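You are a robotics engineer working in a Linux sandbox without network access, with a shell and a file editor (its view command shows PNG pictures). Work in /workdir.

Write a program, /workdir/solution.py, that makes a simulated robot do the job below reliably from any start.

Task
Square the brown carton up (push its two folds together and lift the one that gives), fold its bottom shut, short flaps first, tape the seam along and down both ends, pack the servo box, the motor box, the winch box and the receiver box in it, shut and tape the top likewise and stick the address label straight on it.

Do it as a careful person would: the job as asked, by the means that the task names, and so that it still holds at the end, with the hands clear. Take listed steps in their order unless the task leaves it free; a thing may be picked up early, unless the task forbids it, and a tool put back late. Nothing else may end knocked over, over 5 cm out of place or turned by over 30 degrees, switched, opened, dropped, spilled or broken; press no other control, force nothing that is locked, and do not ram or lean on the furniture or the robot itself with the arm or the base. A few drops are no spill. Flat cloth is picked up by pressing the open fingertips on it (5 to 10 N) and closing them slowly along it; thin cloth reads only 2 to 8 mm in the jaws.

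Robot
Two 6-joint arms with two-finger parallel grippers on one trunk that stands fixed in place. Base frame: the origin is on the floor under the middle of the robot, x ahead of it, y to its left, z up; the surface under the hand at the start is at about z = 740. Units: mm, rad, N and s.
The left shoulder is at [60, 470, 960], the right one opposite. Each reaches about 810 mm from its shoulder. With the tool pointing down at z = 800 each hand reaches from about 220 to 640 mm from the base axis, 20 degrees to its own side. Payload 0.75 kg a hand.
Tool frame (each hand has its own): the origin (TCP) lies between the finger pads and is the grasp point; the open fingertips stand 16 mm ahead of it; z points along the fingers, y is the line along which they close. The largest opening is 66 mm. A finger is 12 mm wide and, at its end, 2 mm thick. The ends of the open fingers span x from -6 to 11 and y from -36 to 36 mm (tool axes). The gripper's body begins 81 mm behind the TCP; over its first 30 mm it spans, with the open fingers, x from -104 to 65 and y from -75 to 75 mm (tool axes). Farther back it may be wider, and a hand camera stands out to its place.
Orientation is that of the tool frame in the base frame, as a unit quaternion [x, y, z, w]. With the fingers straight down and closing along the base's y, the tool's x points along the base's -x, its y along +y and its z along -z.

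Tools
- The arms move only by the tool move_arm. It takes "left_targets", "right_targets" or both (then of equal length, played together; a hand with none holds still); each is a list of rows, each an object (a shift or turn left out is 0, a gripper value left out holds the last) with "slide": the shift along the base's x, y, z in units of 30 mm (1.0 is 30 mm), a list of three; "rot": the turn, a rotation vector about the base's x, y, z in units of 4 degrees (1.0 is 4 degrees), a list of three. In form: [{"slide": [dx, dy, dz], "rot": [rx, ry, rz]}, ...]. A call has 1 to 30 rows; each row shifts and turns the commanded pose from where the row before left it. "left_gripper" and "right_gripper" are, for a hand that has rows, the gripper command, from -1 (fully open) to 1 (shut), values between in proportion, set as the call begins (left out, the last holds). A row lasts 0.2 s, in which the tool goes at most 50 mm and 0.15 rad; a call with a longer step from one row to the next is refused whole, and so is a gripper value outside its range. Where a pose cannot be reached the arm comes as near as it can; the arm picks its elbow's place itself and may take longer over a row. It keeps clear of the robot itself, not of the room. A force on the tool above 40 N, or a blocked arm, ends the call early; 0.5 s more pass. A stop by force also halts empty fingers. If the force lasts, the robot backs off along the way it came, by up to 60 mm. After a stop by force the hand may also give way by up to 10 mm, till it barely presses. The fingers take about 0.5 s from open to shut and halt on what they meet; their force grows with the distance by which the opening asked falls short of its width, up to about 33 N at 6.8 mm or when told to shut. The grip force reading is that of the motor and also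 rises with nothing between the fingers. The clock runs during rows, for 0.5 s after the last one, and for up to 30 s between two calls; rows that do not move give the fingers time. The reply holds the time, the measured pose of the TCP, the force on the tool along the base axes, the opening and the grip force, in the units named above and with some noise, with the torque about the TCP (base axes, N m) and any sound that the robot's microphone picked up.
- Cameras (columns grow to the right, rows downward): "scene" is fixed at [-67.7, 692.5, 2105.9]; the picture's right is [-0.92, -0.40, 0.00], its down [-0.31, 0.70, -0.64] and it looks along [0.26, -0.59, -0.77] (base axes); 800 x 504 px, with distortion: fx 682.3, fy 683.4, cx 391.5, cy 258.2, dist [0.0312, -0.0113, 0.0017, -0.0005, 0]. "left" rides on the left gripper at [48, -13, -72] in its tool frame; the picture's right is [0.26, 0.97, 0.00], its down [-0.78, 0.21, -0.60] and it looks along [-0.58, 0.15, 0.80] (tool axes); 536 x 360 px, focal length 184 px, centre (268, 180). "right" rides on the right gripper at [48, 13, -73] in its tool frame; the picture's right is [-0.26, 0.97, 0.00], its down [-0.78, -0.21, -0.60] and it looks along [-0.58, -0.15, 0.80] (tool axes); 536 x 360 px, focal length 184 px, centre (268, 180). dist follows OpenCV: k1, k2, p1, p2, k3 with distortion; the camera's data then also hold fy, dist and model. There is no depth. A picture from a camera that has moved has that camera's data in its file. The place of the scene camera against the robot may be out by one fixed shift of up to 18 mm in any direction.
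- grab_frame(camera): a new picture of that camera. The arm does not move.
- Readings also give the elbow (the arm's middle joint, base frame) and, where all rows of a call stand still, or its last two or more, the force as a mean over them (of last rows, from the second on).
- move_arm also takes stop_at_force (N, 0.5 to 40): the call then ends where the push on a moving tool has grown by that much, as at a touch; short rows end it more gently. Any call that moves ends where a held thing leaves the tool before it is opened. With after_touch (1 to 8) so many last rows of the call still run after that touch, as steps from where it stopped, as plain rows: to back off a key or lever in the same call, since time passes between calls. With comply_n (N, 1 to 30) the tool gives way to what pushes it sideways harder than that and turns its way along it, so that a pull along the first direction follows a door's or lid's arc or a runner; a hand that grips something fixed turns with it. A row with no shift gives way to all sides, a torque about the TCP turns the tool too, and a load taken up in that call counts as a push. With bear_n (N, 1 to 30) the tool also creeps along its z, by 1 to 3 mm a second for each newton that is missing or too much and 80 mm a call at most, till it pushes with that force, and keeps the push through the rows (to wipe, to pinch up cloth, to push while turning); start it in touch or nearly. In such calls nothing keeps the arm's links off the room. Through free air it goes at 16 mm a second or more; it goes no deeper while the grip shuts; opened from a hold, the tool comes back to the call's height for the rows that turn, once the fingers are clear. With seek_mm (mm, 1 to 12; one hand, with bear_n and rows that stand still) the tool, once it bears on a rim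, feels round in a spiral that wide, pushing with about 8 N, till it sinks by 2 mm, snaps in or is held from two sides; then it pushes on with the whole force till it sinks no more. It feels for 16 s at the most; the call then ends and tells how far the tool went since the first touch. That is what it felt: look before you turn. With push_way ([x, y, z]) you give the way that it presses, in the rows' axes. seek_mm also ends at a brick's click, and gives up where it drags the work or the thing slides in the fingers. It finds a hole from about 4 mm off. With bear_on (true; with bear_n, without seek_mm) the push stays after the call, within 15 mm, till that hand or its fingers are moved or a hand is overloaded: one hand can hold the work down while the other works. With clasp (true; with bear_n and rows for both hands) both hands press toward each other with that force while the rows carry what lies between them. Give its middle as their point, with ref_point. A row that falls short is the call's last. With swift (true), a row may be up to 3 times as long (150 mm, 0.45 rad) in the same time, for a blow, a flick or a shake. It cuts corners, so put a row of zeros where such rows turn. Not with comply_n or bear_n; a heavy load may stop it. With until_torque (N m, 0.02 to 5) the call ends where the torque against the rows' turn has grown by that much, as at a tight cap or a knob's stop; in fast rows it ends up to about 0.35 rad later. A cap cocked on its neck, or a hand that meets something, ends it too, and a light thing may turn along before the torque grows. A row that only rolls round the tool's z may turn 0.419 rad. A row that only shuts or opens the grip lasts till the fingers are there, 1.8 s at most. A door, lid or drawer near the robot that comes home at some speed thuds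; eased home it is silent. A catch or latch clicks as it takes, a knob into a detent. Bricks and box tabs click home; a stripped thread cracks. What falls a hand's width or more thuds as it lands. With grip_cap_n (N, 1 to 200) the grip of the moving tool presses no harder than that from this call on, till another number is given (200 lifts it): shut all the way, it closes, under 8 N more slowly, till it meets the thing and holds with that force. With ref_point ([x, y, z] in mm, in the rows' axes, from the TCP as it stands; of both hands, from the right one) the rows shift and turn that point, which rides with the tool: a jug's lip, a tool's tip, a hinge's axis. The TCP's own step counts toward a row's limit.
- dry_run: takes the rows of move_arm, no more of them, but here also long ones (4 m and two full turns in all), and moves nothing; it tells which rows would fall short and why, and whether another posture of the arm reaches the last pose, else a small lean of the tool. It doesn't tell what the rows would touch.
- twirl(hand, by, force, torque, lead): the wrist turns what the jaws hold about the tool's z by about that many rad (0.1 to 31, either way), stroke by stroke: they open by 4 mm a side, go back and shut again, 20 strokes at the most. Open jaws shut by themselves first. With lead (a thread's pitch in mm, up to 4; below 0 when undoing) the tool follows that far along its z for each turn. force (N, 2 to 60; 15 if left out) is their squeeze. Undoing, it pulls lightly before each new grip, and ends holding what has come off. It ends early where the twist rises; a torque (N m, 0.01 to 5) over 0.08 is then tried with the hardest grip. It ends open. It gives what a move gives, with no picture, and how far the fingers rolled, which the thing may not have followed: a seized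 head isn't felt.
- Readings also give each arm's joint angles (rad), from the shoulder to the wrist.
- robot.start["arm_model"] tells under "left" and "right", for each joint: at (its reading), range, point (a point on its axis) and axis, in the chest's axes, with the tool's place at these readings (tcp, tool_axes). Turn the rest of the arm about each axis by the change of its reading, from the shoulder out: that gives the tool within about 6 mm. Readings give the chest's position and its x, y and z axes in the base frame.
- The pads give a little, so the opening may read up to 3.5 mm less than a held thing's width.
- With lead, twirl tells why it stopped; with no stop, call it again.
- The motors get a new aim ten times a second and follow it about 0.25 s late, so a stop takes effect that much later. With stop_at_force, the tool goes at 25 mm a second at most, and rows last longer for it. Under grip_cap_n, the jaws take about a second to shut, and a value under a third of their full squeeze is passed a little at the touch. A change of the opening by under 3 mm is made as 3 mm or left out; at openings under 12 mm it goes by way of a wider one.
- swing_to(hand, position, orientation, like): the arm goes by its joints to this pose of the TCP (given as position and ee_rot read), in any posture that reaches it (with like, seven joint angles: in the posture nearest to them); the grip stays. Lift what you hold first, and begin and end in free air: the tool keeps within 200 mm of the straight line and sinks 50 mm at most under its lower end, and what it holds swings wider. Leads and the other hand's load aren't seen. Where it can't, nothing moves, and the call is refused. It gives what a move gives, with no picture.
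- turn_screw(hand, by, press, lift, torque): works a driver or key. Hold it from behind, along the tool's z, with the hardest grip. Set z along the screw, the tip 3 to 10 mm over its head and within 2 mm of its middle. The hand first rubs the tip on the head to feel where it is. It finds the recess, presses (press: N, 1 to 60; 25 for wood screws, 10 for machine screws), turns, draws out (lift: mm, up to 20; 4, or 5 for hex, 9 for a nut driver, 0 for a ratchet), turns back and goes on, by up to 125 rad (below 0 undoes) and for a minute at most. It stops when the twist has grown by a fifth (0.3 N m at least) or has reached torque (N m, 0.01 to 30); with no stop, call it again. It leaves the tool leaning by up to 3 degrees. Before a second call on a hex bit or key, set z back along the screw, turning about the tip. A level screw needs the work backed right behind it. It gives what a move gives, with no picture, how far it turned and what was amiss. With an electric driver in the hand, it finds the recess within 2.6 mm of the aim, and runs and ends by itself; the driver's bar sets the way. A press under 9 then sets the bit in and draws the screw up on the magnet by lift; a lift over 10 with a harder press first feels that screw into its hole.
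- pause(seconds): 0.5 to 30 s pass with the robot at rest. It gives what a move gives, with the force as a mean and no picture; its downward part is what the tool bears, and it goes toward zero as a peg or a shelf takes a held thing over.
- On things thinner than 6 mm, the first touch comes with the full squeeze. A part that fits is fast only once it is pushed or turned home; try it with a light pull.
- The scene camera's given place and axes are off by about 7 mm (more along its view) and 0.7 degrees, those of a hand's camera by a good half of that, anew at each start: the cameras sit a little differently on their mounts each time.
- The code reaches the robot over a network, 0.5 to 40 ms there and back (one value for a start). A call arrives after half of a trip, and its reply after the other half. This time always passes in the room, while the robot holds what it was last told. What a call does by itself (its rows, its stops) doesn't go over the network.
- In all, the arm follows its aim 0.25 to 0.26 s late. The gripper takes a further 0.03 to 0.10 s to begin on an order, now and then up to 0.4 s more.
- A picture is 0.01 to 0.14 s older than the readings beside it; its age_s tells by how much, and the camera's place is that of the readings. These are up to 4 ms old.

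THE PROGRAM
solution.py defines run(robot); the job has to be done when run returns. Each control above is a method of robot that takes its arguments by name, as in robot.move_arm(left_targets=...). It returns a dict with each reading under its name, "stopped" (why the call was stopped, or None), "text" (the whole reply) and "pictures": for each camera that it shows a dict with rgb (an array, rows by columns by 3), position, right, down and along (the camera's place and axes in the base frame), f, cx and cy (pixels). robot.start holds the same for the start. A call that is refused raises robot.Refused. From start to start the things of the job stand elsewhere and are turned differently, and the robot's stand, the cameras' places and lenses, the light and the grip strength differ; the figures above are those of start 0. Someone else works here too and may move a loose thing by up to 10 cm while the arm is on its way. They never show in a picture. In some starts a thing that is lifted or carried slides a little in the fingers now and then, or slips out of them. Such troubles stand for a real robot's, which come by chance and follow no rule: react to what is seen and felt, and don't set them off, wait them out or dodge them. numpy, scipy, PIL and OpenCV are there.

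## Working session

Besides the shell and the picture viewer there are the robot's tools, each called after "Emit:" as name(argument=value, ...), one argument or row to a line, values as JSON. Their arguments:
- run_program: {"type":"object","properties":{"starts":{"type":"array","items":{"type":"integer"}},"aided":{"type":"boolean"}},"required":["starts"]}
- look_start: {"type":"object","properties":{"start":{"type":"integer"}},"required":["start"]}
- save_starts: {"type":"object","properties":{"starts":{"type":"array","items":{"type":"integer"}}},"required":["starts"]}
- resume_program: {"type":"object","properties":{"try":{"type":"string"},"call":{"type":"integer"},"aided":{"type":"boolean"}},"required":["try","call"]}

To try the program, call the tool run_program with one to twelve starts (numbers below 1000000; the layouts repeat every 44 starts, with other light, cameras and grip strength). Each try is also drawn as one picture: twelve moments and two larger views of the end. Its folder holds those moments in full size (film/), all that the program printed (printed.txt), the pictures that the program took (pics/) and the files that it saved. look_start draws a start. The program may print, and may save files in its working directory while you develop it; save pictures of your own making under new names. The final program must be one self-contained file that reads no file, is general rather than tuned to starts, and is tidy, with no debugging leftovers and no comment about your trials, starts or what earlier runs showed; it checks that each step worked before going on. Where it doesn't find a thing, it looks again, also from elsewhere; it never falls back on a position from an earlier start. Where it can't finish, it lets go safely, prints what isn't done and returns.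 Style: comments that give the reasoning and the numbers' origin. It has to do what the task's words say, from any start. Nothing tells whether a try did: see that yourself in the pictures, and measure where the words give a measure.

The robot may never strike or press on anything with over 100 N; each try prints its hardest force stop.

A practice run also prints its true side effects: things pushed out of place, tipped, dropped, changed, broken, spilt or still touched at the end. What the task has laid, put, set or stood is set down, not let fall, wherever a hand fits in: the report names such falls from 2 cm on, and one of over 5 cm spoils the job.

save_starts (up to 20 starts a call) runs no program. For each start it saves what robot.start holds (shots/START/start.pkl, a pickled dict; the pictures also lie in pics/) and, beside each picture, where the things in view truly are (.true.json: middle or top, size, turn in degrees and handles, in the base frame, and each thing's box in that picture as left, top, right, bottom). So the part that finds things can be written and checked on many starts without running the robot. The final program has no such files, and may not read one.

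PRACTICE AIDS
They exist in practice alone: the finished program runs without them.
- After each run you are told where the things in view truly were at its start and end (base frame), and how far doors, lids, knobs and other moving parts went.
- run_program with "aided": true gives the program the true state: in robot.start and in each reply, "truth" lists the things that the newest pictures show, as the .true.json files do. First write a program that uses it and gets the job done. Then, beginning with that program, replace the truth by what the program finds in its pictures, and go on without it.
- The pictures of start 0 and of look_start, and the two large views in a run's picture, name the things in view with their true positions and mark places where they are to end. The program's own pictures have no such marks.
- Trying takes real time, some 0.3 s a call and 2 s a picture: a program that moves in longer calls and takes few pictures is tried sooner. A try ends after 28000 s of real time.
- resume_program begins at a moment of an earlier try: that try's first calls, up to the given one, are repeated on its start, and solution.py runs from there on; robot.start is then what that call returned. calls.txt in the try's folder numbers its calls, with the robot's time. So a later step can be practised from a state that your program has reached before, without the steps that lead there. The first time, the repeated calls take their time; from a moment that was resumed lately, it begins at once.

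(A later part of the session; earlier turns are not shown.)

```bash
cd /workdir; sed -n 780,1030p src/p8_steps.py
```

```text
        held = [step.pose @ carton.pose.inv() @ grip for step in way]
        paths.append([grip @ Pose((0, 0, -60)), grip @ Pose((0, 0, -40)), grip] + held + [held[-1] @ Pose((0, 0, -60))])
    body.hands({right: 34})
    plan = job.reach(right, paths)
    path, = job.confirm('carton', plan)
    pin_down(job, job.carton.rim, [(-85, -62)])
    body.go(right, path[1], step=10, within=2)
    body.go(right, path[2], step=4, within=3)
    pinch_flaps(job, right)
    job.lift_off(left)
    retreat(body, left, vec(-20, 150, 90))
    job.carton = job.carton.moved(path[-2] @ path[2].inv())
    body.carry(right, path[3:-1], within=None, step=10)
    pin_down(job, Pose(job.carton.middle + Z * (WIDE + CARD) / 2, rz(job.carton.yaw)), [(-25, 85)])
    body.grip(right, 16)
    body.go(right, path[-1], step=6)
    job.lift_off(left)
    retreat(body, left, vec(-20, 190, 110))


# ---------------------------------------------------------------- packing

def height(box):
    return 2 * np.abs(box.pose.R[2]) @ box.half


def box_grips(box, slants):
    """Tool poses on a box, in its own frame. A slant leans the fingers toward the camera, about the jaws' line."""
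    up = np.argmax(np.abs(box.pose.R[2]))
    point = box.pose.p + Z * max(box.half[up] - 14, 20 - box.half[up])
    return [box.pose.inv() @ Pose(point, frame(-Z, y=way * box.pose.R[:, k]) @ ry(slant * RAD))
            for k in range(3) if k != up and box.half[k] < 27 for way in (1, -1) for slant in slants]


def from_above(pose):
    return [pose.shifted(Z * 55), pose]


def free_slot(job):
    """The top of the lower of two stacks, in the rim's frame. The hand fits in only along the carton's middle line."""
    slots = [vec(54, 0, CARD - HIGH), vec(-54, 0, CARD - HIGH)]
    for name in job.packed:
        x, _, z = job.carton.rim.local(job.pose(name).p) + Z * height(job.block(name)) / 2
        if z > slots[int(x < 0)][2]:
            slots[int(x < 0)] = vec(np.sign(x) * np.clip(abs(x), 44, 64), 0, z)
    return min(slots, key=lambda slot: round(slot[2]))


def into_carton(job, box, grip):
    """The ways in which the hand can bring a box to its slot: along its fingers, with its back toward the middle."""
    K, slot, hand = job.carton.rim, free_slot(job), box.pose @ grip
    under = Pose(box.pose.p - Z * height(box) / 2, frame(Z, y=hand.R[:, 1]))
    ends = [K @ Pose(slot, rz(flip)) @ under.inv() @ hand for flip in (0, np.pi)]
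    return [[end.shifted(Z * 205 - K.R[:, 0] * slot[0] * 0.7), end] for end in ends]


def ease(plans):
    """How comfortable plans are, in mm of clearance; a nearly stretched arm or wrist counts as tight."""
    return min(min(plan.room, 3 + min(map(plan.arm.slack, plan.path)) / 8, 30 * abs(plan.posture[4])) for plan in plans)


def packing_plans(job, name, box):
    """The right hand's way to a box and from there into the carton."""
    others = job.room(without=[name]) + job.carton.blocks()

    def plans(grip):
        return (job.plan(job.right, [from_above(box.pose @ grip)], others, []),
                job.plan(job.right, into_carton(job, box, grip), job.everything(), [], enough=8))

    return max(possible(plans, box_grips(box, (8, 15, 22, -24, -32))), key=ease)


def relay_plans(job, name):
    """The left hand's way to a box and from there to a spot where the right hand can take it."""
    box, board = job.block(name), job.block('board')
    others = job.room(without=[name]) + job.carton.blocks()
    long = box.pose.R[:, np.argmax(box.half * (np.abs(box.pose.R[2]) < 0.5))]
    R = rz(np.arctan(long[0] / long[1])) @ box.pose.R

    def plans(y):
        spot = vec(job.home['board'].p[0] - 60, y, TABLE)
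        outside = np.max(np.abs(board.pose.local(spot)[:2]) - board.half[:2])
        there = Block(Pose(spot + Z * (height(box) / 2 + height(board) * (outside < 0)), R), 2 * box.half)
        if -25 < outside < 45 or any(np.linalg.norm((job.pose(n).p - spot)[:2]) < 85 for n in GOODS if n != name):
            raise Trouble('there is no free spot for the %s' % name)
        onward = ease(packing_plans(job, name, there))
        both = max(possible(lambda grip: [job.plan(job.left, [from_above(b.pose @ grip)], others, []) for b in (box, there)],
                            box_grips(box, (0, 18, 32, -18, -32, -45))), key=ease)
        return min(onward, ease(both)) - abs(y) / 200, both

    return max(possible(plans, np.arange(-125, 101, 25)), key=lambda found: found[0])[1]


def put_box_back(job, name):
    arm, pose = job.held[name]
    grip = job.origin[name] @ pose.inv()
    travel(job.body, arm, grip.shifted(Z * 55), job.everything(), margin=15, within=2)
    set_box_down(job, name, grip.shifted(Z * 55), grip)


def set_box_down(job, name, above, end):
    body, arm = job.body, job.held[name][0]
    body.carry(arm, [end.toward(above, 0.5)], step=12)
    body.carry(arm, [end.shifted(Z * 6)], step=10)
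    job.touch(arm)
    job.leave(name)
    body.grip(arm, min(OPEN, arm.width + 15))
    arm.lag = np.zeros(6)
    body.go(arm, end.toward(above, 0.5), above, step=12)


def carry_box(job, name, take, put):
    """Picks a box up and sets it down, along two planned paths."""
    body, arm, box = job.body, take.arm, job.block(name)
    if put.room < -job.leeway:
        raise Trouble('there is no room to put the %s down' % name)
    width = 2 * np.abs(take.path[1].R[:, 1] @ box.pose.R) @ box.half
    (above, grip), = job.confirm(name, job.enter(take))
    body.go(arm, grip, step=10, within=2)
    if abs(body.grip(arm, width - 7) - width) > 6:
        raise Trouble('the %s is not in the jaws' % name)
    job.origin[name] = job.pose(name)
    job.take(name, arm, np.array([[0, 0, 0, np.linalg.norm(box.half) - 6]]), take.path[1].inv() @ box.pose)
    body.carry(arm, [above], step=10)
    job.enter(put)
    above, end = job.confirm('carton', put)[0] if arm is job.right else put.path
    job.track(name, job.glance(name), 3)
    set_box_down(job, name, above, end)


@patient
def pack_box(job, name):
    """What the right hand cannot reach with ease, the left one first brings nearer."""
    job.body.hands({arm: OPEN for arm in job.body.arms})
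    try:
        plans = packing_plans(job, name, job.block(name))
    except Trouble:
        plans = None
    if plans and ease(plans) > (6 if name in job.origin else 9.5) - 2 * job.leeway:
        carry_box(job, name, *plans)
    else:
        job.park(job.right)
        carry_box(job, name, *relay_plans(job, name))
        retreat(job.body, job.left, vec(-20, 170, 130))


# ---------------------------------------------------------------- the label

LABEL = SIZES['label'][0]
BITE = 14.0      # how far the fingertips reach over the label's end
LABEL_BALLS = np.array([(x, y, -x / 6, 11) for x in (20, 60, 100) for y in (-30, 0, 30)])


def label_place(job, along=0):
    """The middle of the left top flap, along the seam."""
    return job.carton.rim @ Pose((along, WIDE / 4, CARD))


def laying(job, grip, along=0):
    """The way down, for a hand's pose on the label's near end. The far end lands first and then stays where it is."""
    third, slope, poses = LABEL / 3, 32 * RAD, []
    for droop, above in ((46, 25), (46, 0), (30, 0), (15, 0), (0, 0)):
        near = third * (2 * ry(droop * RAD) + ry(slope)) @ -X + (LABEL / 2, 0, above)
        poses.append(label_place(job, along) @ Pose(near, ry(slope)) @ grip)
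    return poses


@patient
def take_label(job):
    """Pinches the end that stands out of the feeder, and draws the label off."""
    body, left, feeder = job.body, job.left, job.pose('feeder')

    def plans(grip):
        low, shut = (feeder @ Pose((x - LABEL / 2, 0, z), ry(25 * RAD)) @ grip for x, z in ((1, 6), (3, 16)))
        take = [low.shifted(-feeder.R[:, 0] * 40), low, shut, shut.shifted(feeder.R @ vec(-100, 0, 70))]
        return job.plan(left, [take], job.everything(), []), job.plan(left, [laying(job, grip)]), grip

    grips = [placed(TIP, R, (BITE, 0, 0)) for R in leans((0, 12, -45, -36), [90], (90, 270))]
    take, _, grip = max(possible(plans, grips), key=lambda found: ease(found[:2]))
    body.hands({left: 22})
    path, = job.confirm('feeder', job.enter(take))
    body.go(left, path[1], step=6, within=1.5)
    body.go(left, path[2], step=3, grips={left: 0}, rest=3)
    # The label reads as nothing; the feeder's lip, 10 mm behind the fingertips' place, is 5 mm thick.
    if left.width > 2:
        raise Trouble('the jaws have caught the feeder')
    job.take('loose label', left, LABEL_BALLS, grip.inv())
    body.go(left, path[3], step=6)


@patient
def stick_label(job):
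    """The right fingertips stick the label's far end down, the left hand lets go, and the rest is pressed on."""
    body, left, right = job.body, job.left, job.right

    def hover():
        """Should the carton have been moved out of reach, the label goes as near to the flap's middle as it can."""
        found = possible(lambda along: (job.plan(left, [laying(job, job.held['loose label'][1].inv(), along)]), along), (0, -15, 15, -35, 35, -55))
        plan, along = max(found, key=lambda both: both[0].room > -job.leeway)
        return job.enter(plan), label_place(job, along)

    job.confirm('carton', hover()[0])
    # The label is too thin to be felt in the jaws, and the left camera sees only its edge.
    views = [job.look(right, label_place(job)([0, 0, 50]), (110, 140, 170), (25, 45), (200, 260)), job.see('scene')]
    job.track('carton', views, 3)
    match = job.track('loose label', views, 4)
    if match.shown > 25 and match.part < 0.2:
        job.forget('loose label')
        raise Trouble('the label is not in the jaws')
    plan, K = hover()
    path = plan.path
    body.go(left, path[1], step=5, within=1.5)
    body.go(left, *path[2:], step=4, within=1.5)
    job.forget('loose label')
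    job.packed['label'] = job.carton.pose.inv() @ K
    body.hands({right: 0})
    press_label(job, 1)
    body.go(left, path[-1].shifted(Z * 5), step=2, grips={left: 13}, rest=3)
    body.go(left, path[-1].shifted(K.R @ vec(-30, 0, 9)), step=4)
    retreat(body, left, K.R @ vec(-30, 0, 60), vec(0, 120, 60))
    press_on(job, (0, -1))


def press_label(job, third):
    """Leaves the right fingertips pressing on one of the label's thirds."""
    spot = job.pose('label') @ Pose((third * LABEL / 3, 0, 0))
    plan = job.reach(job.right, [[placed(TIP, R, spot([0, 0, z])) for z in (30, 5)]
                                 for R in leans((40, 70, 100), (0, 15, 30), (0, 90, 180, 270))])
    job.body.go(job.right, plan.path[1], step=8, within=2)
    job.bear(job.right, 8)


def press_on(job, thirds):
    job.body.hands({job.right: 0})
    for third in thirds:
        if job.right.bearing:
            job.lift_off(job.right)
        press_label(job, third)
    job.lift_off(job.right)
```

```bash
cd /workdir; cat src/p7_know.py; cat src/p9_run.py
```

```text
# ---------------------------------------------------------------- keeping track of the things

class Moved(Trouble):
    """A thing is not where the step was planned for."""


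GUN_BLOCKS = ([((-154, -30, -29), (-15, -4, 18), Pose()), ((60, -63, -29), (154, -10, 29), Pose())]
              + [((-53, -22, -29), (53, 22, 25), Pose((40, 7.5, 0), rz(k * np.pi / 4))) for k in range(4)])


class Job:
    """The robot and what is known about the things."""

    def __init__(self, robot):
        self.body = Body(robot)
        self.left, self.right = self.body.arms
        self.eyes = self.carton = None
        self.last_seen = None      # the carton as the pictures last showed it
        self.places = {}           # name: pose, of what lies about
        self.packed = {}           # name: pose in the carton's frame
        self.held = {}             # name: arm and pose in its tool frame
        self.unsure = []           # what the survey has not shown clearly
        self.home = {}             # name: pose at the start
        self.origin = {}           # name: pose to put it back to
        self.taped = set()         # the carton's ends whose flaps are held down by tape
        self.sealed = set()        # those on which the strip has been seen to be whole
        self.unchecked = False     # whether tape has been run since it was last looked at
        self.leeway = 3            # by how many mm the hand's balls, which are on the large side, may overlap a thing

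    # ---- what is where

    def pose(self, name):
        if name == 'carton':
            return Pose(self.carton.middle, self.carton.pose.R)
        if name in self.held:
            return self.held[name][0].pose @ self.held[name][1]
        return self.carton.pose @ self.packed[name] if name in self.packed else self.places[name]

    def block(self, name):
        return Block(self.pose(name), SIZES[name])

    def set_walls(self):
        """The leaflet leans back from behind the feeder, and a wall stands beyond the gun."""
        x, y, _ = self.places['feeder'].p
        self.leaflet = span(Pose((x + 95, y, TABLE), ry(25 * RAD)), (0, -540, 0), (300, -70, 320))
        self.wall = span(Pose((0, y - 870, TABLE)), (-400, -300, -300), (1200, 0, 1200))

    def room(self, without=()):
        """Everything that lies about, but for the carton."""
        feeder = self.places['feeder']
        blocks = [span(feeder, (-36, -61, -75), (88, 61, 2)), span(feeder, (-58, -39, -2), (0, 39, 2)), self.leaflet, self.wall]
        if 'tape gun' in self.places:
            blocks += [span(self.places['tape gun'] @ part, low, high) for low, high, part in GUN_BLOCKS]
        return blocks + [self.block(name) for name in self.places if name in SIZES and name not in without]

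    def everything(self):
        return self.room() + self.carton.blocks() if self.carton else UNSEEN_ROOM

    def things(self, without=None):
        found = [Thing(SHAPES[name], self.pose(name)) for name in (*self.places, *self.packed, *self.held) if name != without]
        return found + [CartonThing(self.carton)] * (without != 'carton')

    # ---- looking

    def begin(self):
        self.eyes = Eyes(self.body)
        things, matches = calibrate(self.eyes, survey(self.body, self.eyes))
        for arm in self.body.arms:
            arm.goal = arm.correct(self.eyes.joints[arm.hand].x).pose
        self.carton = self.last_seen = things.pop('carton').carton
        self.places = {name: thing.pose for name, thing in things.items()}
        self.set_walls()
        self.unsure = [name for name in things if matches[name].score < 0.6]

    def see(self, camera):
        return self.eyes.view(*self.eyes.shoot(camera))

    def glance(self, name):
        """Views from the scene camera, and from those hands that have the thing before their cameras."""
        names, middle = ['scene'], self.pose(name).p
        for arm in self.body.arms:
            local = (arm.pose @ nominal_mount(arm.hand)).local(middle)
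            if local[2] + (130 if name == 'carton' else 50) > 0.7 * np.linalg.norm(local[:2]):
                names.append(arm.hand)
        return [self.see(camera) for camera in names]

    def look(self, arm, point, bearings, tilts=(15, 35), distances=(300, 360), gaze=19):
        """Takes an empty hand to where its camera sees a point along one of these directions; gives that view.

        The point then lies `gaze` degrees from the tool's axis; from 27 on the fingers are in the way.
        """
        mount, options = nominal_mount(arm.hand), []
        upright = ry(gaze * RAD)
        for R, distance in product(leans(bearings, tilts, (0, 90, 180, 270)), distances):
            options.append([placed(mount.p, R @ upright, point - R[:, 2] * distance)] * 2)
        plan = self.plan(arm, options, self.everything(), [], enough=30)
        if plan.room < 15:
            raise Trouble('the %s hand has no room to look from there' % arm.hand)
        travel(self.body, arm, plan.posture, self.everything(), step=45)
        self.body.hands({arm: OPEN})
        return self.see(arm.hand)

    def guess(self, name, spread, state=None):
        """A thing as it is thought to be, or in another state, free to move as far as it can."""
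        if name in self.held:
            arm, pose = self.held[name]
            return HeldThing(SHAPES[name], arm.pose, state or pose, spread)
        if name != 'carton':
            return Thing(SHAPES[name], state or self.pose(name), spread * ON_TABLE)
        carton = state or self.carton
        flaps = {flap: 7 if flap in carton.loose_flaps else 1.5
                 for flap in CartonThing.FLAPS if carton.shear > 20 * RAD and flap[1] not in self.taped}
        return CartonThing(carton, spread * ON_TABLE, 1 if self.taped else 6, flaps)

    def accept(self, name, thing):
        if name == 'carton':
            self.carton = self.last_seen = thing.carton
        elif name in self.held:
            arm, before = self.held[name]
            self.held[name] = arm, arm.pose.inv() @ thing.pose
            arm.load[:, :3] = self.held[name][1](before.local(arm.load[:, :3]))
        elif name in self.packed:
            self.packed[name] = self.carton.pose.inv() @ thing.pose
        else:
            self.places[name] = thing.pose

    def odd_flaps(self, carton):
        """How many loose flaps would be where a hand is, or stay right down with nothing on them."""
        if self.unchecked or carton.up in self.taped:
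            return 0
        balls = np.vstack([arm.balls() for arm in self.body.arms])
        gaps = {flap: Blocks(carton.blocks(only=flap)).clearance(balls) for flap in carton.loose_flaps}
        return sum(gap < -8 or gap > 15 and carton.fold(flap) > 65 for flap, gap in gaps.items())

    def track(self, name, views, spread=8, thorough=False):
        """Fits a thing near where it is thought to be, and takes that in unless the views speak against it."""
        others = self.things(name)
        match, thing = likeliest(views, others, [self.guess(name, spread)])

        def worth(match, thing):
            return match.support - (45 * self.odd_flaps(thing.carton) if name == 'carton' and thorough else 0)

        def consider(states):
            nonlocal match, thing
            rivals = [likeliest(views, others, [self.guess(name, spread, state)], (5, 2, 1.2)) for state in states]
            rival = max(rivals, key=lambda found: worth(*found))
            if worth(*rival) > worth(match, thing) + 20:
                match, thing = rival

        # Edges draw the fit only from near by, so a thing's other shapes and swivels are tried one by one.
        if name in self.held and match.part < 0.85:
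            consider([Pose(R=ry(a * RAD)) @ self.held[name][1] for a in (-45, -30, -15, 15, 30, 45)])
        if name == 'carton' and match.part < 0.88 and not self.taped:
            consider([thing.carton.sheared(shear) for shear in thing.carton.shear + vec(-20, -10, -5, 5, 10) * RAD if shear > 0])
        for flap in thing.carton.upper_flaps[::-1] if name == 'carton' and thorough and self.carton.up else ():
            if flap in thing.carton.loose_flaps and flap[1] not in self.taped:
                consider([thing.carton.folded({flap: a * RAD}) for a in (-25, 0, 25, 55, 90) if abs(a - thing.carton.fold(flap)) > 18])
        if match.part > 0.6:
            self.accept(name, thing)
        return match

    def states(self, name):
        """The ways in which a thing may have come to rest."""
        if name == 'carton':
            cartons = [self.carton] + [self.last_seen] * (self.last_seen is not self.carton)
            if not self.taped:
                cartons += [c.sheared(shear * RAD) for c in cartons for shear in ((42, 54, 66, 78, 90) if c.up else (3, 14, 28, 42, 56, 70))]
            return [self.guess(name, 15, c) for c in cartons]
        pose = self.pose(name)
        if name not in GOODS:
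            return [self.guess(name, 15)]
        ground = self.ground(pose.p)
        return [self.guess(name, 15)] + [self.guess(name, 15, Pose((*pose.p[:2], ground + np.abs(R[2]) @ SIZES[name] / 2), R))
                                         for R in (np.eye(3), ry(np.pi / 2), rx(np.pi / 2))]

    def ground(self, point):
        """The height at which a box would lie here: on the carton's floor, on the board or on the table."""
        board = self.block('board')
        if self.carton.encloses(point):
            return TABLE + 2 * CARD
        return TABLE + 2 * board.half[2] * np.all(np.abs(board.pose.local(point)[:2]) < board.half[:2])

    def hunt(self, name, views, far, known):
        """Searches the views for a thing in each of its states, up to `far` from where it was; tells if that beats the known match."""
        others, views = self.things(name), [view.frozen() for view in views]
        step, turns = (9, range(-75, 91, 15)) if name in GOODS else (12, range(-40, 41, 10) if far < 200 else range(-180, 180, 12))
        candidates = (thing.moved(Pose(Z * (self.ground(thing.pose.p) - self.ground(state.pose.p)) * (name in GOODS)))
                      for state in self.states(name)
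                      for thing in search(views, others, state, patch(far, far, step), np.array(turns) * RAD)[:3])
        match, thing = likeliest(views, others, candidates, enough=0.85 if name == 'carton' else 0.7)
        better = match.part > 0.6 and match.shown > 20 and match.support > known.support + 8
        if better:
            self.accept(name, thing)
        return better

    def find(self, name, arms=None, spread=8):
        """Makes sure of where a thing is; if need be, those of the arms that are free go and look from other sides."""
        views, before = self.glance(name), self.pose(name).p
        free = [arm for arm in arms or (self.right, self.left) if arm.load is None and not arm.bearing]
        sides = [(arm, -arm.side * bearing) for bearing in (60, 0, 120) for arm in free]
        while True:
            match = self.track(name, views, spread, True)
            # It is sought as far as someone may have moved it; in the last looks, as far as it may have fallen.
            far = 130 if len(sides) > 1 else 240
            if name not in self.held and match.part < 0.75 and self.hunt(name, views, far, match):
                match = self.track(name, views, spread, True)
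            # From one side alone, a flap or a thing that has moved may be anywhere along the line of sight.
            plain = name != 'carton' and np.linalg.norm(self.pose(name).p - before) < 10
            if match.sure and (plain or len(views) > 1) or not sides:
                break
            arm, bearing = sides.pop(0)
            try:
                views.append(self.look(arm, self.pose(name).p, (bearing - 30, bearing, bearing + 30)))
            except Trouble:
                pass
        if match.score < 0.5:
            raise Trouble('the %s is not to be seen' % name)
        self.review(views, name)

    def review(self, views, seen):
        """Others work here too: searches for whatever else ought to show in these views and does not."""
        names, things = list(self.places), self.things()
        settled = [seen] + ['feeder'] * ('label' in self.packed or 'loose label' in self.held)      # it is known by its label
        for name, match in zip(names, fit([view.frozen() for view in views], things, things[:len(names)], [2])):
            if name not in settled and match.shown > 40 and match.part < 0.25:
                self.hunt(name, views, 130, match)

    def confirm(self, name, *plans):
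        """Looks once more from the beginning of the plans, and gives their paths, shifted with the thing."""
        before, match = self.pose(name), self.track(name, self.glance(name), 5)
        if match.refuted:
            self.find(name, [plan.arm for plan in plans])
            raise Moved
        if max(np.divide(before.gap(self.pose(name)), (8, 6 * RAD))) > 1:
            raise Moved
        return [[self.pose(name) @ before.inv() @ pose for pose in plan.path] for plan in plans]

    # ---- moving among them

    def plan(self, arm, options, keep=None, work=None, **more):
        """The best of these paths; see `choose`. The carton is the work unless told otherwise."""
        return choose(self.body, arm, options, self.room() if keep is None else keep,
                      self.carton.blocks() if work is None else work, **more)

    def enter(self, plan):
        """Takes the arm to the beginning of a planned path."""
        if plan.room < -self.leeway:
            raise Trouble('the %s hand has no room for its next step' % plan.arm.hand)
        travel(self.body, plan.arm, plan.posture, self.everything(), margin=15, within=2)
        return plan

    def reach(self, arm, *options, **more):
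        return self.enter(self.plan(arm, *options, **more))

    def bear(self, arm, force):
        """Leaves the hand pressing down."""
        arm.bearing = True
        self.body.play({arm: [arm.goal] * 12}, press=[arm], bear_n=force, push_way=[0, 0, -1], bear_on=True)

    def lift_off(self, arm, aside=0):
        """Bearing down leaves the soft arm's aim up to 6 cm low, so the hand has to be seen to rise before it goes on."""
        arm.bearing = False
        self.body.go(arm, arm.pose.shifted(Z * 35 + aside), step=12, within=6)

    def touch(self, arm):
        """Lets the fingertips down till they rest, and gives the hand's pose there."""
        self.body.push(arm, [arm.goal] * 8, bear_n=4, push_way=[0, 0, -1])
        arm.goal, arm.lag = arm.pose, np.zeros(6)      # the next move then begins without a jerk
        return arm.pose

    def take(self, name, arm, balls, pose):
        """Notes that a thing is in the jaws, at a pose in the tool frame; `balls` lie round it in its own frame."""
        self.places.pop(name, None)
        self.held[name], arm.load = (arm, pose), arm.holding(balls, pose).load

    def leave(self, name, pose=None):
        self.places[name] = pose or self.pose(name)
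        self.forget(name)

    def forget(self, name):
        self.held.pop(name)[0].load = None

    def park(self, arm):
        travel(self.body, arm, PARKED[arm.hand], self.everything(), step=45)


def patient(step):
    """Begins a step anew when its thing turns out to have moved while the arm was on its way."""
    def again(*args):
        for _ in range(4):
            try:
                return step(*args)
            except Moved:
                pass
        raise Trouble('the work does not stay where it is seen')
    return again

# ---------------------------------------------------------------- the whole job

def let_go(job, arm):
    """Frees a hand after a step that went wrong, and takes it back the way that its fingers point."""
    body, name = job.body, next((name for name, (holder, _) in job.held.items() if holder is arm), None)
    if arm.bearing:
        job.lift_off(arm)
    arm.lag = np.zeros(6)
    if name == 'loose label':      # it would stick wherever it was put
        return retreat(body, arm, Z * 50)
    if name and arm.width < max(10, arm.asked + 1.5):
        pose = job.pose(name)
        job.leave(name, Pose((*pose.p[:2], job.origin[name].p[2]), job.origin[name].R))
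    if name in job.held:
        retreat(body, arm, Z * 120)
        put_box_back(job, name) if name in GOODS else put_gun_back(job)
    elif arm.pose.p[2] < TABLE + 300:
        if arm.width > arm.asked + 0.7:
            body.grip(arm, min(OPEN, arm.width + 20))
        retreat(body, arm, -55 * arm.pose.R[:, 2], Z * 70)


def free_hands(job):
    """Takes both hands out of the work and out of each other's way, as far as that can be done."""
    for action, arm in product((let_go, Job.park), (job.right, job.left)):
        for _ in range(3):
            try:
                action(job, arm)
                break
            except Trouble:
                pass


def pursue(job, next_step):
    """Does the step that the state of things calls for, and looks again, till there is none."""
    tried = Counter()
    while max(tried.values(), default=0) < 9:
        step = next_step
        try:
            step, *args = next_step(job, tried) or [None]
            if not step:
                return
            step(job, *args)
            job.leeway = 3
        except Trouble as trouble:
            print('Once more, as %s.' % trouble)
            job.leeway += 1.5
            free_hands(job)
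        tried[step] += 1
    raise Trouble('one of its steps fails again and again')


def surveying(job, tried):
    if not job.carton:
        return (Job.begin,)
    while job.unsure:
        job.find(job.unsure[-1])
        job.unsure.pop()
    job.home = dict(job.places)


def seen_carton(job):
    job.find('carton')
    return job.carton


def opening(job, tried):
    carton = seen_carton(job)
    if carton.shear < (6.5 if tried[open_carton] >= tried[crack_carton] else 4.2) * RAD:
        return (crack_carton, *((21, 0), (23, -3), (18, 2), (26, 0))[tried[crack_carton] % 4])
    if not carton.up:
        return (open_carton,) if carton.shear < 40 * RAD else (tip_up, 'bottom', tipping_place(job), TURNING_YAW)


def shutting(job, tried):
    if 'tape gun' in job.origin:
        job.find('tape gun', [job.right])
        if not gun_at(job, job.origin['tape gun']) and tried[return_gun] < 3:
            return (return_gun,)
        del job.origin['tape gun']
    carton, place = seen_carton(job), work_place(job)
    if not carton.up:
        return (tip_up, 'top', place, WORK_YAW) if job.taped else opening(job, tried)
    if job.unchecked:
        return (check_tape,)
    if carton.up in job.sealed:
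        return None
    if carton.up in job.taped and tried[check_tape] > 3:      # a fifth strip would not do what four have not done
        return print('The tape on the carton\'s %s could not be seen to be whole.' % carton.up)
    folds = [carton.fold(flap) for flap in carton.upper_flaps]
    if max(folds[2:]) > 22:
        return (shut_and_tape,) if carton.near(place, WORK_YAW, 22, 7) or tried[slide_shut] > 1 else (slide_shut, place, WORK_YAW)
    if not job.taped and (max(folds[:2]) < 15 or carton.shear < 76 * RAD):
        return square_up if carton.near(place, WORK_YAW, 60, 25) else shift_carton, place, WORK_YAW
    if carton.near(place, WORK_YAW, *((20, 6) if tried[shift_carton] < 3 else (30, 9))):
        return (shut_and_tape,)
    return shift_carton, place, WORK_YAW


def turning_over(job, tried):
    carton, place = seen_carton(job), turning_place(job)
    if carton.up == 'bottom':
        return (lay_down, place + (15, 0)) if carton.near(place, TURNING_YAW, 30, 10) else (slide_shut, place, TURNING_YAW)
    if not carton.up:
        return tip_up, 'top', packing_place(job), PACKING_YAW
    if not carton.near(packing_place(job), PACKING_YAW, 25, 10):
        return shift_carton, packing_place(job), PACKING_YAW


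def packing(name):
    def next_step(job, tried):
        job.find(name)
        if job.carton.encloses(job.pose(name).p):
            job.packed[name] = job.carton.pose.inv() @ job.places.pop(name)
        else:
            return pack_box, name
    return next_step


def labelling(job, tried):
    carton, place = seen_carton(job), work_place(job)
    if 'loose label' in job.held:
        return (stick_label,)
    if 'label' not in job.packed:
        if not carton.near(place, WORK_YAW, *((15, 6) if tried[take_label] else (35, 14))) and tried[slide_shut] < 3:
            return slide_shut, place, WORK_YAW
        job.find('feeder')
        return (take_label,)
    K = label_place(job)
    views = [job.look(job.right, K.p, (60, 100, 140), (10, 30), (220, 280)), job.see('scene')]
    job.track('carton', views, 3)
    # A part that still stands up does not show where it would lie.
    if job.track('label', views).part < 0.85 and tried[press_on] < 2:
        return press_on, (1, 0, -1)
    off, askew = label_place(job).gap(job.pose('label'))
    print('The label lies %.0f mm from the middle of its flap and %.0f degrees from straight.' % (off, askew / RAD))


STAGES = ([('find the things', surveying), ('open the carton', opening), ('square it up, shut and tape its bottom', shutting),
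           ('turn it over', turning_over)] + [('pack the ' + name, packing(name)) for name in GOODS]
          + [('shut and tape its top', shutting), ('stick the label on', labelling)])


def run(robot):
    job, stages = Job(robot), list(STAGES)
    try:
        while stages:
            pursue(job, stages[0][1])
            del stages[0]
    except Trouble as trouble:
        print('Stopped, as %s. Not done: %s.' % (trouble, '; '.join(what for what, _ in stages)))
    free_hands(job)
    job.body.hands({arm: OPEN for arm in job.body.arms})
```

```bash
cd /workdir; cat src/p2_arm.py; python lg.py 119_start13 440 700 | cut -c1-220 | head -90
```

```text
# ---------------------------------------------------------------- moving

class Trouble(Exception):
    """A step cannot be done or did not work."""


# The joints as fitted to their readings: springs that sag under the arm's weight, with a friction
# that lets them trail their aim, the more so the more they carry.
STIFF = vec(215, 215, 215, 80, 165, 80)      # N m a radian
WEIGHTS = vec(9.7, 3.8, 2.7)                 # N at elbow, wrist and tool
FRICTION, LOAD_FRICTION = vec(0.18, 0.69, 0.32, 0.16, 0.25, 0.21) * RAD, 0.41
ROWS = 30                                    # the most in one call
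OPEN = 66.0


@lru_cache(maxsize=None)
def hand_balls(width):
    """The gripper as balls (x, y, z, radius) in the tool frame, from its data and its pictures."""
    balls = []
    for s in (1, -1):
        for z, half_x, r, gap in ((14.5, 4, 1.5, 0), (8, 5, 3, 0), (-3, 7, 4.5, 1), (-14, 8, 6.5, 2),
                                  (-27, 10, 9, 3), (-42, 14, 11, 4), (-56, 17, 11, 5), (-70, 14, 11, 5)):
            balls += [(2 + x, s * (width / 2 + gap + r), z, r) for x in (-half_x, half_x)]
    balls += [(x, y, -91, 13) for x in (-12, 12) for y in np.linspace(-64, 64, 7)]       # rail
    balls += [(52, y, -82, 15) for y in (-12, 12)]                                       # camera
    balls += [(x, y, z, r) for x, z, r in ((-45, -128, 14), (-70, -128, 17), (-88, -118, 17), (-95, -107, 11))
              for y in (r - 25, 25 - r)]                                                 # its stalk
    balls += [(0, 0, z, 30) for z in (-125, -160, -195)]                                 # wrist
    return np.array(balls, float)


class Arm(Links):
    def __init__(self, hand):
        super().__init__(hand)
        self.told = Links(hand)        # the arm as the robot takes it to be
        self.offset = np.zeros(6)      # true joint angle minus its reading
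        self.lag = np.zeros(6)         # aim minus reading, but for the sag
        self.goal = None               # the true pose last asked for
        self.asked = OPEN              # the opening last asked for
        self.load = None               # balls round what it holds, in the tool frame
        self.bearing = False           # whether it was left pressing down

    def correct(self, errors):
        """Takes in the errors of its six readings (degrees) and of its shoulder's pose."""
        self.offset, self.shoulder = errors[:6] * RAD, self.told.shoulder @ nudge(errors[6:])
        return self

    def holding(self, balls=None, pose=Pose()):
        """The arm as it stands now, bare or with the balls of a thing at a pose in its tool frame."""
        arm = copy(self)
        arm.load = None if balls is None else np.column_stack([pose(balls[:, :3]), balls[:, 3]])
        return arm

    def read(self, reply):
        self.q = np.array(reply[self.hand + '_joint angles'])[[0, 1, 3, 4, 5, 6]]
        self.width, self.squeeze = reply[self.hand + '_gripper_width'], reply[self.hand + '_gripper_force']

    @property
    def joints(self):
        return self.q + self.offset

    @property
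    def pose(self):
        return self.forward(self.joints)

    def balls(self, q=None):
        """Hand, load and links as balls in the base frame."""
        tool, elbow, wrist = self.chain(self.joints if q is None else q)
        own = hand_balls(round(self.width))
        own = own if self.load is None else np.vstack([own, self.load])
        t = np.linspace(0.1, 1, 7)[:, None]
        links = np.vstack([wrist + t * (elbow - wrist), elbow + t[:5] * (self.shoulder.p - elbow)])
        return np.vstack([np.column_stack([tool(own[:, :3]), own[:, 3]]), np.column_stack([links, [42.0] * len(links)])])

    def sag(self, q):
        """How far the arm's weight takes each joint past its aim."""
        def energy(q):
            tool, elbow, wrist = self.chain(q)
            return WEIGHTS @ (elbow[2], wrist[2], tool.p[2]) / 1000

        return (energy(q) - np.array([energy(q + 1e-4 * e) for e in np.eye(6)])) / 1e-4 / STIFF

    def lead(self, lag, q):
        """The part of a lag that friction accounts for. A little too small a lead converges; too large a one would hunt."""
        most = 0.9 * (FRICTION + LOAD_FRICTION * np.abs(self.sag(q)))
        return np.clip(lag, -most, most)

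    def braced(self, pose, force, standing=False):
        """What to ask of the soft arm so that it is at `pose` while its tips push with `force`.

        While the arm stands, friction carries the load on its three pitch joints.
        """
        q = self.follow(pose, self.joints)
        give = self.jacobian(q) @ force / 1000 / STIFF
        return self.forward(q + give * (vec(1, 0, 0, 1, 0, 1) if standing else 1))


class Body:
    """Both arms, commanded in true poses."""

    def __init__(self, robot):
        self.robot = robot
        self.left, self.right = self.arms = Arm('left'), Arm('right')
        self.take(robot.start)
        for arm in self.arms:
            arm.goal = arm.pose

    def take(self, reply):
        self.reply = reply
        for arm in self.arms:
            arm.read(reply)

    def call(self, control, **arguments):
        try:
            self.take(getattr(self.robot, control)(**arguments))
        except self.robot.Refused as refusal:
            raise Trouble('the robot refused a move (%s)' % refusal)

    def other(self, arm):
        return self.right if arm is self.left else self.left

    def play(self, tracks, press=(), unled=(), grips=None, rest=0, **options):
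        """Runs one pose or posture a row for each arm in `tracks`; tells why it stopped, or None.

        The aim is raised by the sag, and led by the friction in the way that each joint moves.
        An arm in `press` is meant to be held back by something, so its lag is taken as real. For
        a free arm any lag beyond the friction is a drift or a load, and is made up for.
        """
        count = max(len(t) for t in tracks.values())
        for first in range(0, count, ROWS - rest):
            call, aims = dict(options), {}
            for arm, track in tracks.items():
                q, lag = arm.q, arm.lag
                before = arm.told.forward(q + lag - arm.sag(q))
                rows = []
                for k in range(first, min(first + ROWS - rest, count)):
                    to = track[min(k, len(track) - 1)]
                    arm.goal = to if isinstance(to, Pose) else arm.forward(to)
                    step = (arm.follow(to, q + arm.offset) if isinstance(to, Pose) else to) - arm.offset - q
                    q = q + step
                    lag = arm.lead(lag + 8 * step, q) * (arm not in unled)
                    aim = arm.told.forward(q + lag - arm.sag(q))
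                    slide, rot = aim.p - before.p, turn_of(aim.R @ before.R.T)
                    # A row may go 50 mm and 0.15 rad; what is left over goes into the next one.
                    part = min(1, 49 / (np.linalg.norm(slide) + 1e-9), 0.147 / (np.linalg.norm(rot) + 1e-9))
                    before = before.toward(aim, part)
                    rows.append({'slide': (part * slide / 30).tolist(), 'rot': (part * rot / (4 * RAD)).tolist()})
                aims[arm] = arm.told.follow(before, q)
                call[arm.hand + '_targets'] = rows + [{'slide': [0, 0, 0]}] * rest
            for arm, width in (grips or {}).items():
                arm.asked = width
                call[arm.hand + '_gripper'] = float(np.clip(1 - 2 * width / OPEN, -1, 1))
            self.call('move_arm', **call)
            stopped = self.reply['stopped']
            for arm, aim in aims.items():
                lag = aim - arm.q + arm.sag(arm.q)
                arm.lag = lag if arm in press else arm.lead(lag, arm.q)
                if stopped:      # the robot then aims at where it is
                    arm.goal, arm.lag = arm.pose, arm.sag(arm.q)
            if stopped:
                return stopped
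        return None

    def move(self, paths, step=30.0, **options):
        """Straight pieces through the given poses, the arms keeping time with each other."""
        tracks = {arm: [] for arm in paths}
        at = {arm: arm.goal if arm in options.get('press', ()) else arm.pose for arm in paths}
        for k in range(max(len(p) for p in paths.values())):
            to = {arm: path[min(k, len(path) - 1)] for arm, path in paths.items()}
            gaps = [at[arm].gap(to[arm]) for arm in paths]
            n = int(np.ceil(max(1, *[max(d / step, a / min(0.12, step / 150)) for d, a in gaps])))
            for arm in paths:
                tracks[arm] += [at[arm].toward(to[arm], (i + 1) / n) for i in range(n)]
            at = to
        return self.play(tracks, **options)

    def go(self, arm, *path, within=None, **options):
        """Moves one arm; with `within` it then corrects till it is that near (mm)."""
        stopped = self.move({arm: path}, **options)
        for _ in range(4 if within else 0):
            d, a = arm.pose.gap(path[-1])
            if stopped or (d < within and a < within / 150):
                break
            stopped = self.move({arm: [path[-1]]})
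        return stopped

    def carry(self, arm, path, within=2, **options):
        """Moves a hand that holds something."""
        if self.go(arm, *path, within=within, **options):
            raise Trouble('the %s hand was stopped or lost its hold' % arm.hand)

    def push(self, arm, path, **options):
        """Moves one arm against something that holds it back."""
        if self.move({arm: path}, press=[arm], **options):
            raise Trouble('the %s hand was stopped' % arm.hand)

    def turn_wrist_over(self, arm):
        """Next to a straight wrist the tool's poses do not tell its two rolls apart, so this goes by the joints."""
        q = arm.q * vec(1, 1, 1, 1, -1, 1)
        to = arm.told.forward(q)
        self.call('swing_to', hand=arm.hand, position=to.p.tolist(), orientation=Rot.from_matrix(to.R).as_quat().tolist(),
                  like=np.insert(q, 2, 0).tolist())
        arm.goal, arm.lag = arm.pose, q - arm.q + arm.sag(arm.q)
        if np.abs(q - arm.q).max() > 0.2:
            raise Trouble('the %s wrist does not turn over' % arm.hand)

    def hands(self, widths, **options):
        """Sets the openings while the arms stand still."""
        call = {}
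        for arm, width in widths.items():
            if width != arm.asked or options:
                arm.asked = width
                call[arm.hand + '_targets'] = [{'slide': [0, 0, 0]}] * 3
                call[arm.hand + '_gripper'] = float(np.clip(1 - 2 * width / OPEN, -1, 1))
        if call:
            self.call('move_arm', **call, **options)

    def grip(self, arm, width, **options):
        self.hands({arm: width}, **options)
        return arm.width
```

```bash
cd /workdir; ls runs | tail -8; cat lg.py; python lg.py 119 2>/dev/null | grep -n "start13" | head; sed -n 1,179p src/lib.py
```

```text
115_start10
116_start7
117_start9
118_start9
119_start10
119_start13
119_start15
119_start18
# lg.py run [from [to]] [-a]: the log without the uneventful lines
import sys,re,glob
a=[x for x in sys.argv[1:] if x!='-a']; every='-a' in sys.argv
lo,hi=(list(map(int,a[1:]))+[0,10**6][len(a)-1:])[:2]
for f in sorted(glob.glob('/workdir/runs/'+(a[0].replace('/','_start') if '/' in a[0] else a[0]+'_*')+'/log.txt')):
    out=[]; n=0; last=None; print('#####',f.split('/')[-2])
    for l in open(f):
        l=l.rstrip(); m=re.match(r'[ =>!]*(\d+)',l); n=int(m[1]) if m else n
        if not lo<=n<=hi or not l: continue
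        if l.startswith('gauge'):
            e=[abs(int(v)) for x in re.findall(r'err\[(.*?)\]',l) for v in x.split(',')]; out.append(l[:16]+' maxerr %d'%max(e or [0])); continue
        if re.match(r' +\d+ (track|hunt)',l):
            e=re.search(r'err\[(.*?)\] y(\S+)(?: W(\S+))?(.*)',l)
            big=e and (max(abs(int(v)) for v in e[1].split(','))>4 or abs(float(e[2]))>2 or abs(float(e[3] or 0))>3 or 'TILT' in e[4] or re.search(r'[fb][tb]=',e[4]))
            key=(l.split()[2],re.sub(r'\d+s$','',l.split('|')[-1]))
            if not every and (not(big or '!' in l or ' hunt ' in l) or key==last): continue
            last=key; l=' '+re.sub(r' +',' ',l.replace('track ','').replace('carton ','').replace('-0 ','0 ').replace('TILT','T')).strip()
        elif re.match(r'\d+ t\d+ ',l):
            l=re.sub(r' t\d+ ',' ',l).strip()
            if out and re.match(r'\d+ [a-z_]+',out[-1]) and len(out[-1])<150: out[-1]+='; '+l; continue
        elif l.startswith('=='): l=' '.join(l.split()[:4])
        elif 'heard' in l:
            l=l.strip().replace('heard: ','').replace(', ','').replace('rip','r')
            if out and out[-1].startswith('>>') and 'stopped' not in out[-1]: out[-1]+=' '+l[2:]; continue
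        elif 'stopped' in l: l=re.sub(r'; the comm.*?( L\[|$)',r'\1',l.strip())
        out.append(l[:170])
    print('\n'.join(out))
73:##### 119_start13
# development loader and harness: all parts in one namespace
import glob as _g, os as _o, pickle, time, sys, re as _re, copy as _copy, traceback
SRC=_o.environ.get('SRC','/workdir/src')
for _f in sorted(_g.glob(SRC+'/p[0-9]*.py')):
    exec(compile(open(_f).read(), _f, 'exec'), globals())
np.set_printoptions(precision=1, suppress=True, linewidth=170)
def I(v): return str(np.round(v).astype(int).tolist()).replace(' ','')
def load(f): return pickle.load(open(f,'rb'))
def loads(f):
    with open(f,'rb') as h:
        while True:
            try: yield pickle.load(h)
            except EOFError: return
_print=print
TR={}; FRESH={}; LOG=[None]
def log(*a):
    if LOG[0]: print(*a,file=LOG[0],flush=True)
    else: print(*a,flush=True)
class Spy:
    """counts calls, keeps the truth, logs odd lines"""
    def __init__(s,robot,n=0): s.r=robot; s.n=n; s.start=robot.start; s.Refused=robot.Refused; s.t=0; s.see(robot.start)
    def see(s,r):
        new={t['name']:t for t in r.get('truth',[])}; FRESH.update(new); TR.update(new); s.t=r.get('time_s',s.t)
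    def __getattr__(s,k):
        def f(**a):
            s.n+=1; s.args=a
            if k!='grab_frame' and s.looked: FRESH.clear()
            s.looked=k=='grab_frame'; r=getattr(s.r,k)(**a); s.see(r)
            if k!='grab_frame':
                for l in r.get('text','').split('\n'):
                    if l.startswith('stopped'): l=l[:95]+' L%s R%s'%(I(r['left_wrist_force']),I(r['right_wrist_force']))
                    if l.strip() and not l.startswith(('left','right','chest','time_s','stops so far')): log(f'   >>{s.n}',l[:200])
            else:
                for p in r['pictures'].values(): p['call']=s.n
            return r
        return f
    looked=False
TNAME={'board':'goods board','feeder':'address label','label':'address label','loose label':'address label','tape gun':'red tape gun'}
def tfit(T):
    W={n.split()[2]:t for n,t in T.items() if n.endswith('wall')}
    th=[t['now'] if w!='back' else 180-t['now'] for w,t in W.items()]
    if not th: return None
    th=th[0]*RAD
    folds={(w,e):TR.get(f'brown carton {w} {e} flap',{'now':0})['now']*RAD for w in WALLS for e in ('top','bottom')}
    pl=Carton(Pose(),th,folds).plates(); A=[];B=[]
    for n,t in T.items():
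        k=n.split()[2:]
        if n=='brown carton': key='front'
        elif n.endswith('wall'): key=k[0]
        elif n.endswith('flap'): key=(k[0],k[1])
        else: continue
        p,l,h=pl[key]; A.append(p([h/2,0,0])); B.append(t['centre'])
    A=np.array(A);B=np.array(B,float)
    if th<10*RAD and 'brown carton' in TR: return Carton(tpose(TR['brown carton'],740),th,folds)
    if len(A)<4: return None
    R=Rot.align_vectors(B-B.mean(0),A-A.mean(0))[0].as_matrix()
    return Carton(Pose(B.mean(0)-R@A.mean(0),R),th,folds)
def tpose(t,z=None):
    c=np.array(t['centre'],float)
    if z is not None: c[2]=z
    return Pose(c,rz((t['yaw']+90*('gun' not in t['name']))*RAD))
def cs(c): return f"{(c.up or 'l')[0]}{I(c.middle)} y{c.yaw/RAD:.0f} W{c.shear/RAD:.0f} "+' '.join(f'{k[0][0]}{k[1][0]}{v/RAD:.0f}' for k,v in c.folds.items() if abs(v)>4*RAD and not(c.up and k[1]!=c.up and v>1.3))
def state(job,name):
    if name=='carton':
        c=job.carton; t=tfit(FRESH); s=cs(c)
        if t:
            s+=f' | err{I(c.middle-t.middle-job.gauge)} y{-c.swing_to(t.yaw)/RAD:.0f} W{(c.shear-t.shear)/RAD:.0f} '+' '.join(f'{k[0][0]}{k[1][0]}={v/RAD:.0f}' for k,v in t.folds.items() if abs(v-c.folds.get(k,0))>7*RAD and f'brown carton {k[0]} {k[1]} flap' in FRESH)
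            if t.up!=c.up or max(np.abs(t.pose.R[2]))<.998: s+=' TILT'+str(t.pose.R[2].round(2))
        return s
    p=job.pose(name); s=f'{I(p.p)} y{p.yaw/RAD:.0f}'; t=FRESH.get(TNAME.get(name,name))
    if name in job.held: h=job.held[name][1]; s+=f' held{I(h.p)}'+(I(turn_of(h.R@gun_grip(0).R)/RAD) if 'gun' in name else '')
    if t: s+=f" | err{I(p.p-t['centre']-job.gauge)} y{((p.yaw-tpose(t).yaw)/RAD+90)%180-90:.0f}"
    return s
def unlean(R):
    z=R[:,2]; az=np.arctan2(z[1],z[0])/RAD; t=np.arccos(np.clip(-z[2],-1,1))/RAD; M=lean(az,t,0).T@R
    return round(az),round(t),round(np.arctan2(M[1,0],M[0,0])/RAD)
def frozen(job):
    b=job.body; r,rep=b.robot,b.reply; b.robot=b.reply=None; d=pickle.dumps(job); b.robot,b.reply=r,rep; return d
REC=[None]; PEEK=set(); PEEK_CAMS=['scene']; PEEK_ROWS=[30]
def record(*a):
    if REC[0]: pickle.dump(a,REC[0]); REC[0].flush()
def wrap(owner,name,make):
    if owner: setattr(owner,name,make(getattr(owner,name)))
    else: globals()[name]=make(globals()[name])
Job.gauge=np.zeros(3)
def instrument():
    def view(f):
        def g(eyes,name,pic,arms):
            v=f(eyes,name,pic,arms); v.call=pic.get('call'); v.name=name
            record('shot',v.call,name,dict(pic,rgb=cv2.imencode('.png',pic['rgb'])[1]),arms,dict(FRESH)); return v
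        return g
    wrap(Eyes,'view',view)
    def seeing(tag):
        def make(f):
            def g(job,name,views,*a):
                record(tag,job.body.robot.n,name,[v.call for v in views],[x for x in a if not isinstance(x,Match)],frozen(job),dict(FRESH)); t=time.process_time(); m=f(job,name,views,*a)
                if tag=='hunt': log(f"  {job.body.robot.n} hunt {name.split()[-1 if 'gun' in name else 0]} {''.join(v.name[0] for v in views)} {'found' if m else 'no'}",state(job,name) if m else ''); return m
                log(f"  {job.body.robot.n} {tag} {name.split()[-1 if 'gun' in name else 0]} {''.join(v.name[0] for v in views)} {m.shown:.0f}/{m.part*100:.0f}%/{m.doubt:.1f}{'' if m.sure else '!'}",state(job,name),*[f'{time.process_time()-t:.0f}s']*(tag=='hunt')); return m
            return g
        return make
    wrap(Job,'track',seeing('track')); wrap(Job,'hunt',seeing('hunt'))
    def enter(f):
        def g(job,p):
            if p.room<6 or min(map(p.arm.slack,p.path))<15: log('    ',p.arm.hand,'room',round(p.room),unlean(p.path[0].R),'slack',round(min(map(p.arm.slack,p.path))),'q5',round(p.posture[4],1))
            return f(job,p)
        return g
    wrap(Job,'enter',enter)
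    def take(f):
        def g(b,reply):
            pre=[(a.q.copy(),a.lag.copy()) for a in b.arms] if hasattr(b.left,'q') else None; f(b,reply); r=b.robot
            if pre and hasattr(r,'args'):
                record('call',r.n,r.args,{k:v for k,v in reply.items() if k not in('pictures','truth')},{a.hand:(*p,a.q.copy(),a.goal,a.pose,a.follow(a.goal,a.joints)-a.offset) for a,p in zip(b.arms,pre)},[(x.name,x.lineno) for x in traceback.extract_stack() if 'p8_' in x.filename])
                if PEEK and any(x.name in PEEK for x in traceback.extract_stack()) and not any(x.name in('travel','look') for x in traceback.extract_stack()):
                    n=r.n; FRESH.clear()
                    for c in PEEK_CAMS: b.job.eyes.view(*b.job.eyes.shoot(c))
                    t=tfit(FRESH)
                    if t: log(f'     peek {n}',cs(t),'TILT'+str(t.pose.R[2].round(2)) if max(np.abs(t.pose.R[2]))<.999 else '')
        return g
    wrap(Body,'take',take)
    def step(n):
        def make(f):
            def g(job,*a):
                r=job.body.robot; log(f'{r.n} t{r.t:.0f} {n}',*[x if isinstance(x,(str,int)) else I(x) if isinstance(x,np.ndarray) else '' for x in a]); record('ck',r.n,n,frozen(job),dict(TR))
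                globals()['ROWS']=PEEK_ROWS[0] if n in PEEK else 30
                try: return f(job,*a)
                except Trouble as e:
                    if not hasattr(e,'told'): e.told=1; log(f'  !!{r.n} {n}:',repr(e),'line',[x.lineno for x in traceback.extract_tb(e.__traceback__) if 'p8_' in x.filename])
                    raise
            return g
        return make
    for n in 'crack_carton open_carton tip_up square_up draw_square crease_short shift_carton fold_shorts fold_first_long fold_second_long hold_seam take_gun run_tape put_gun_back put_box_back check_tape slide_shut lay_down pack_box take_label stick_label press_on return_gun'.split(): wrap(None,n,step(n))
def rundir(run): return (_g.glob(f'/workdir/runs/{run}')+_g.glob(f'/workdir/runs/{run.replace("/","_start")}')+_g.glob(f'/workdir/runs/{run}_*'))[0]
class Rec:
    '''a run's records, for work offline'''
    def __init__(s,run):
        s.all=list(loads(rundir(run)+'/rec.pkl')); s.shots={r[1]:r for r in s.all if r[0]=='shot'}; s.seen=[r for r in s.all if r[0] in('track','hunt')]
    def shot(s,n):
        _,_,name,pic,arms,_=s.shots[n]; return name,dict(pic,rgb=cv2.imdecode(pic['rgb'],1)),arms
    def at(s,n,k=0):
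        '''job, name, views of the k-th track/hunt record at call n'''
        r=[r for r in s.seen if r[1]==n][k]; job=pickle.loads(r[5]); FRESH.clear(); FRESH.update(r[6])
        for m,x in s.shots.items():
            if m<=n: TR.update(x[5])
        return job,r[2],s.views(job,r[3])
    def views(s,job,calls):
        vs=[job.eyes.view(*s.shot(c)) for c in calls]
        for v,c in zip(vs,calls): v.call=c; v.name=s.shots[c][2]
        return vs
def restore(robot,run,n):
    ck=[r for r in loads(rundir(run)+'/rec.pkl') if r[0]=='ck' and r[1]==n][0]
    job=pickle.loads(ck[3]); TR.update(ck[4]); job.body.robot=Spy(robot,n); return job
class Abort(Exception): pass
LIMIT=[5]; FAILS=Counter()
def drive(robot,first=0,last=99,resume=None,before=None):
    globals()['print']=lambda *a,**k:_print(*a,**{'file':LOG[0],**k})
    LOG[0]=open('log.txt','w'); REC[0]=open('rec.pkl','wb'); instrument(); t0=time.time()
    def fh(f):
        def g(job):
            FAILS['all']+=1
            if FAILS['all']>=LIMIT[0]: raise Abort('too many troubles')
            f(job)
        return g
    wrap(None,'free_hands',fh)
    try:
        job=restore(robot,*resume) if resume else Job(Spy(robot))
        job.body.job=job
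        for a in job.body.arms: a.bearing=getattr(a,'bearing',False)
        if before: before(job)
        for k,(what,nxt) in list(enumerate(STAGES))[first:last]:
            record('ck',job.body.robot.n,what,frozen(job),dict(TR)); log(f'== {job.body.robot.n} stage {k} {what}'); pursue(job,nxt)
            if k==0:
                t=TR.get('brown carton')
                if t: job.gauge=(job.carton.pose.p-t['centre'])*(1,1,0)
                log('gauge',I(job.gauge),*[n.split()[0][:2]+state(job,n).replace(' ','') for n in job.places])
        LIMIT[0]=99; free_hands(job); job.body.hands({arm: OPEN for arm in job.body.arms}); end='DONE'
    except Exception as e:
        end='FAILED '+repr(e)[:80]; log(traceback.format_exc(limit=-4) if not isinstance(e,(Trouble,Abort)) else '')
    log(end,f'{(time.time()-t0)/60:.0f} min cpu {time.process_time():.0f}'); _print(end)
exec(compile(open('/workdir/src/dv.py').read(),'dv','exec'),globals())
```

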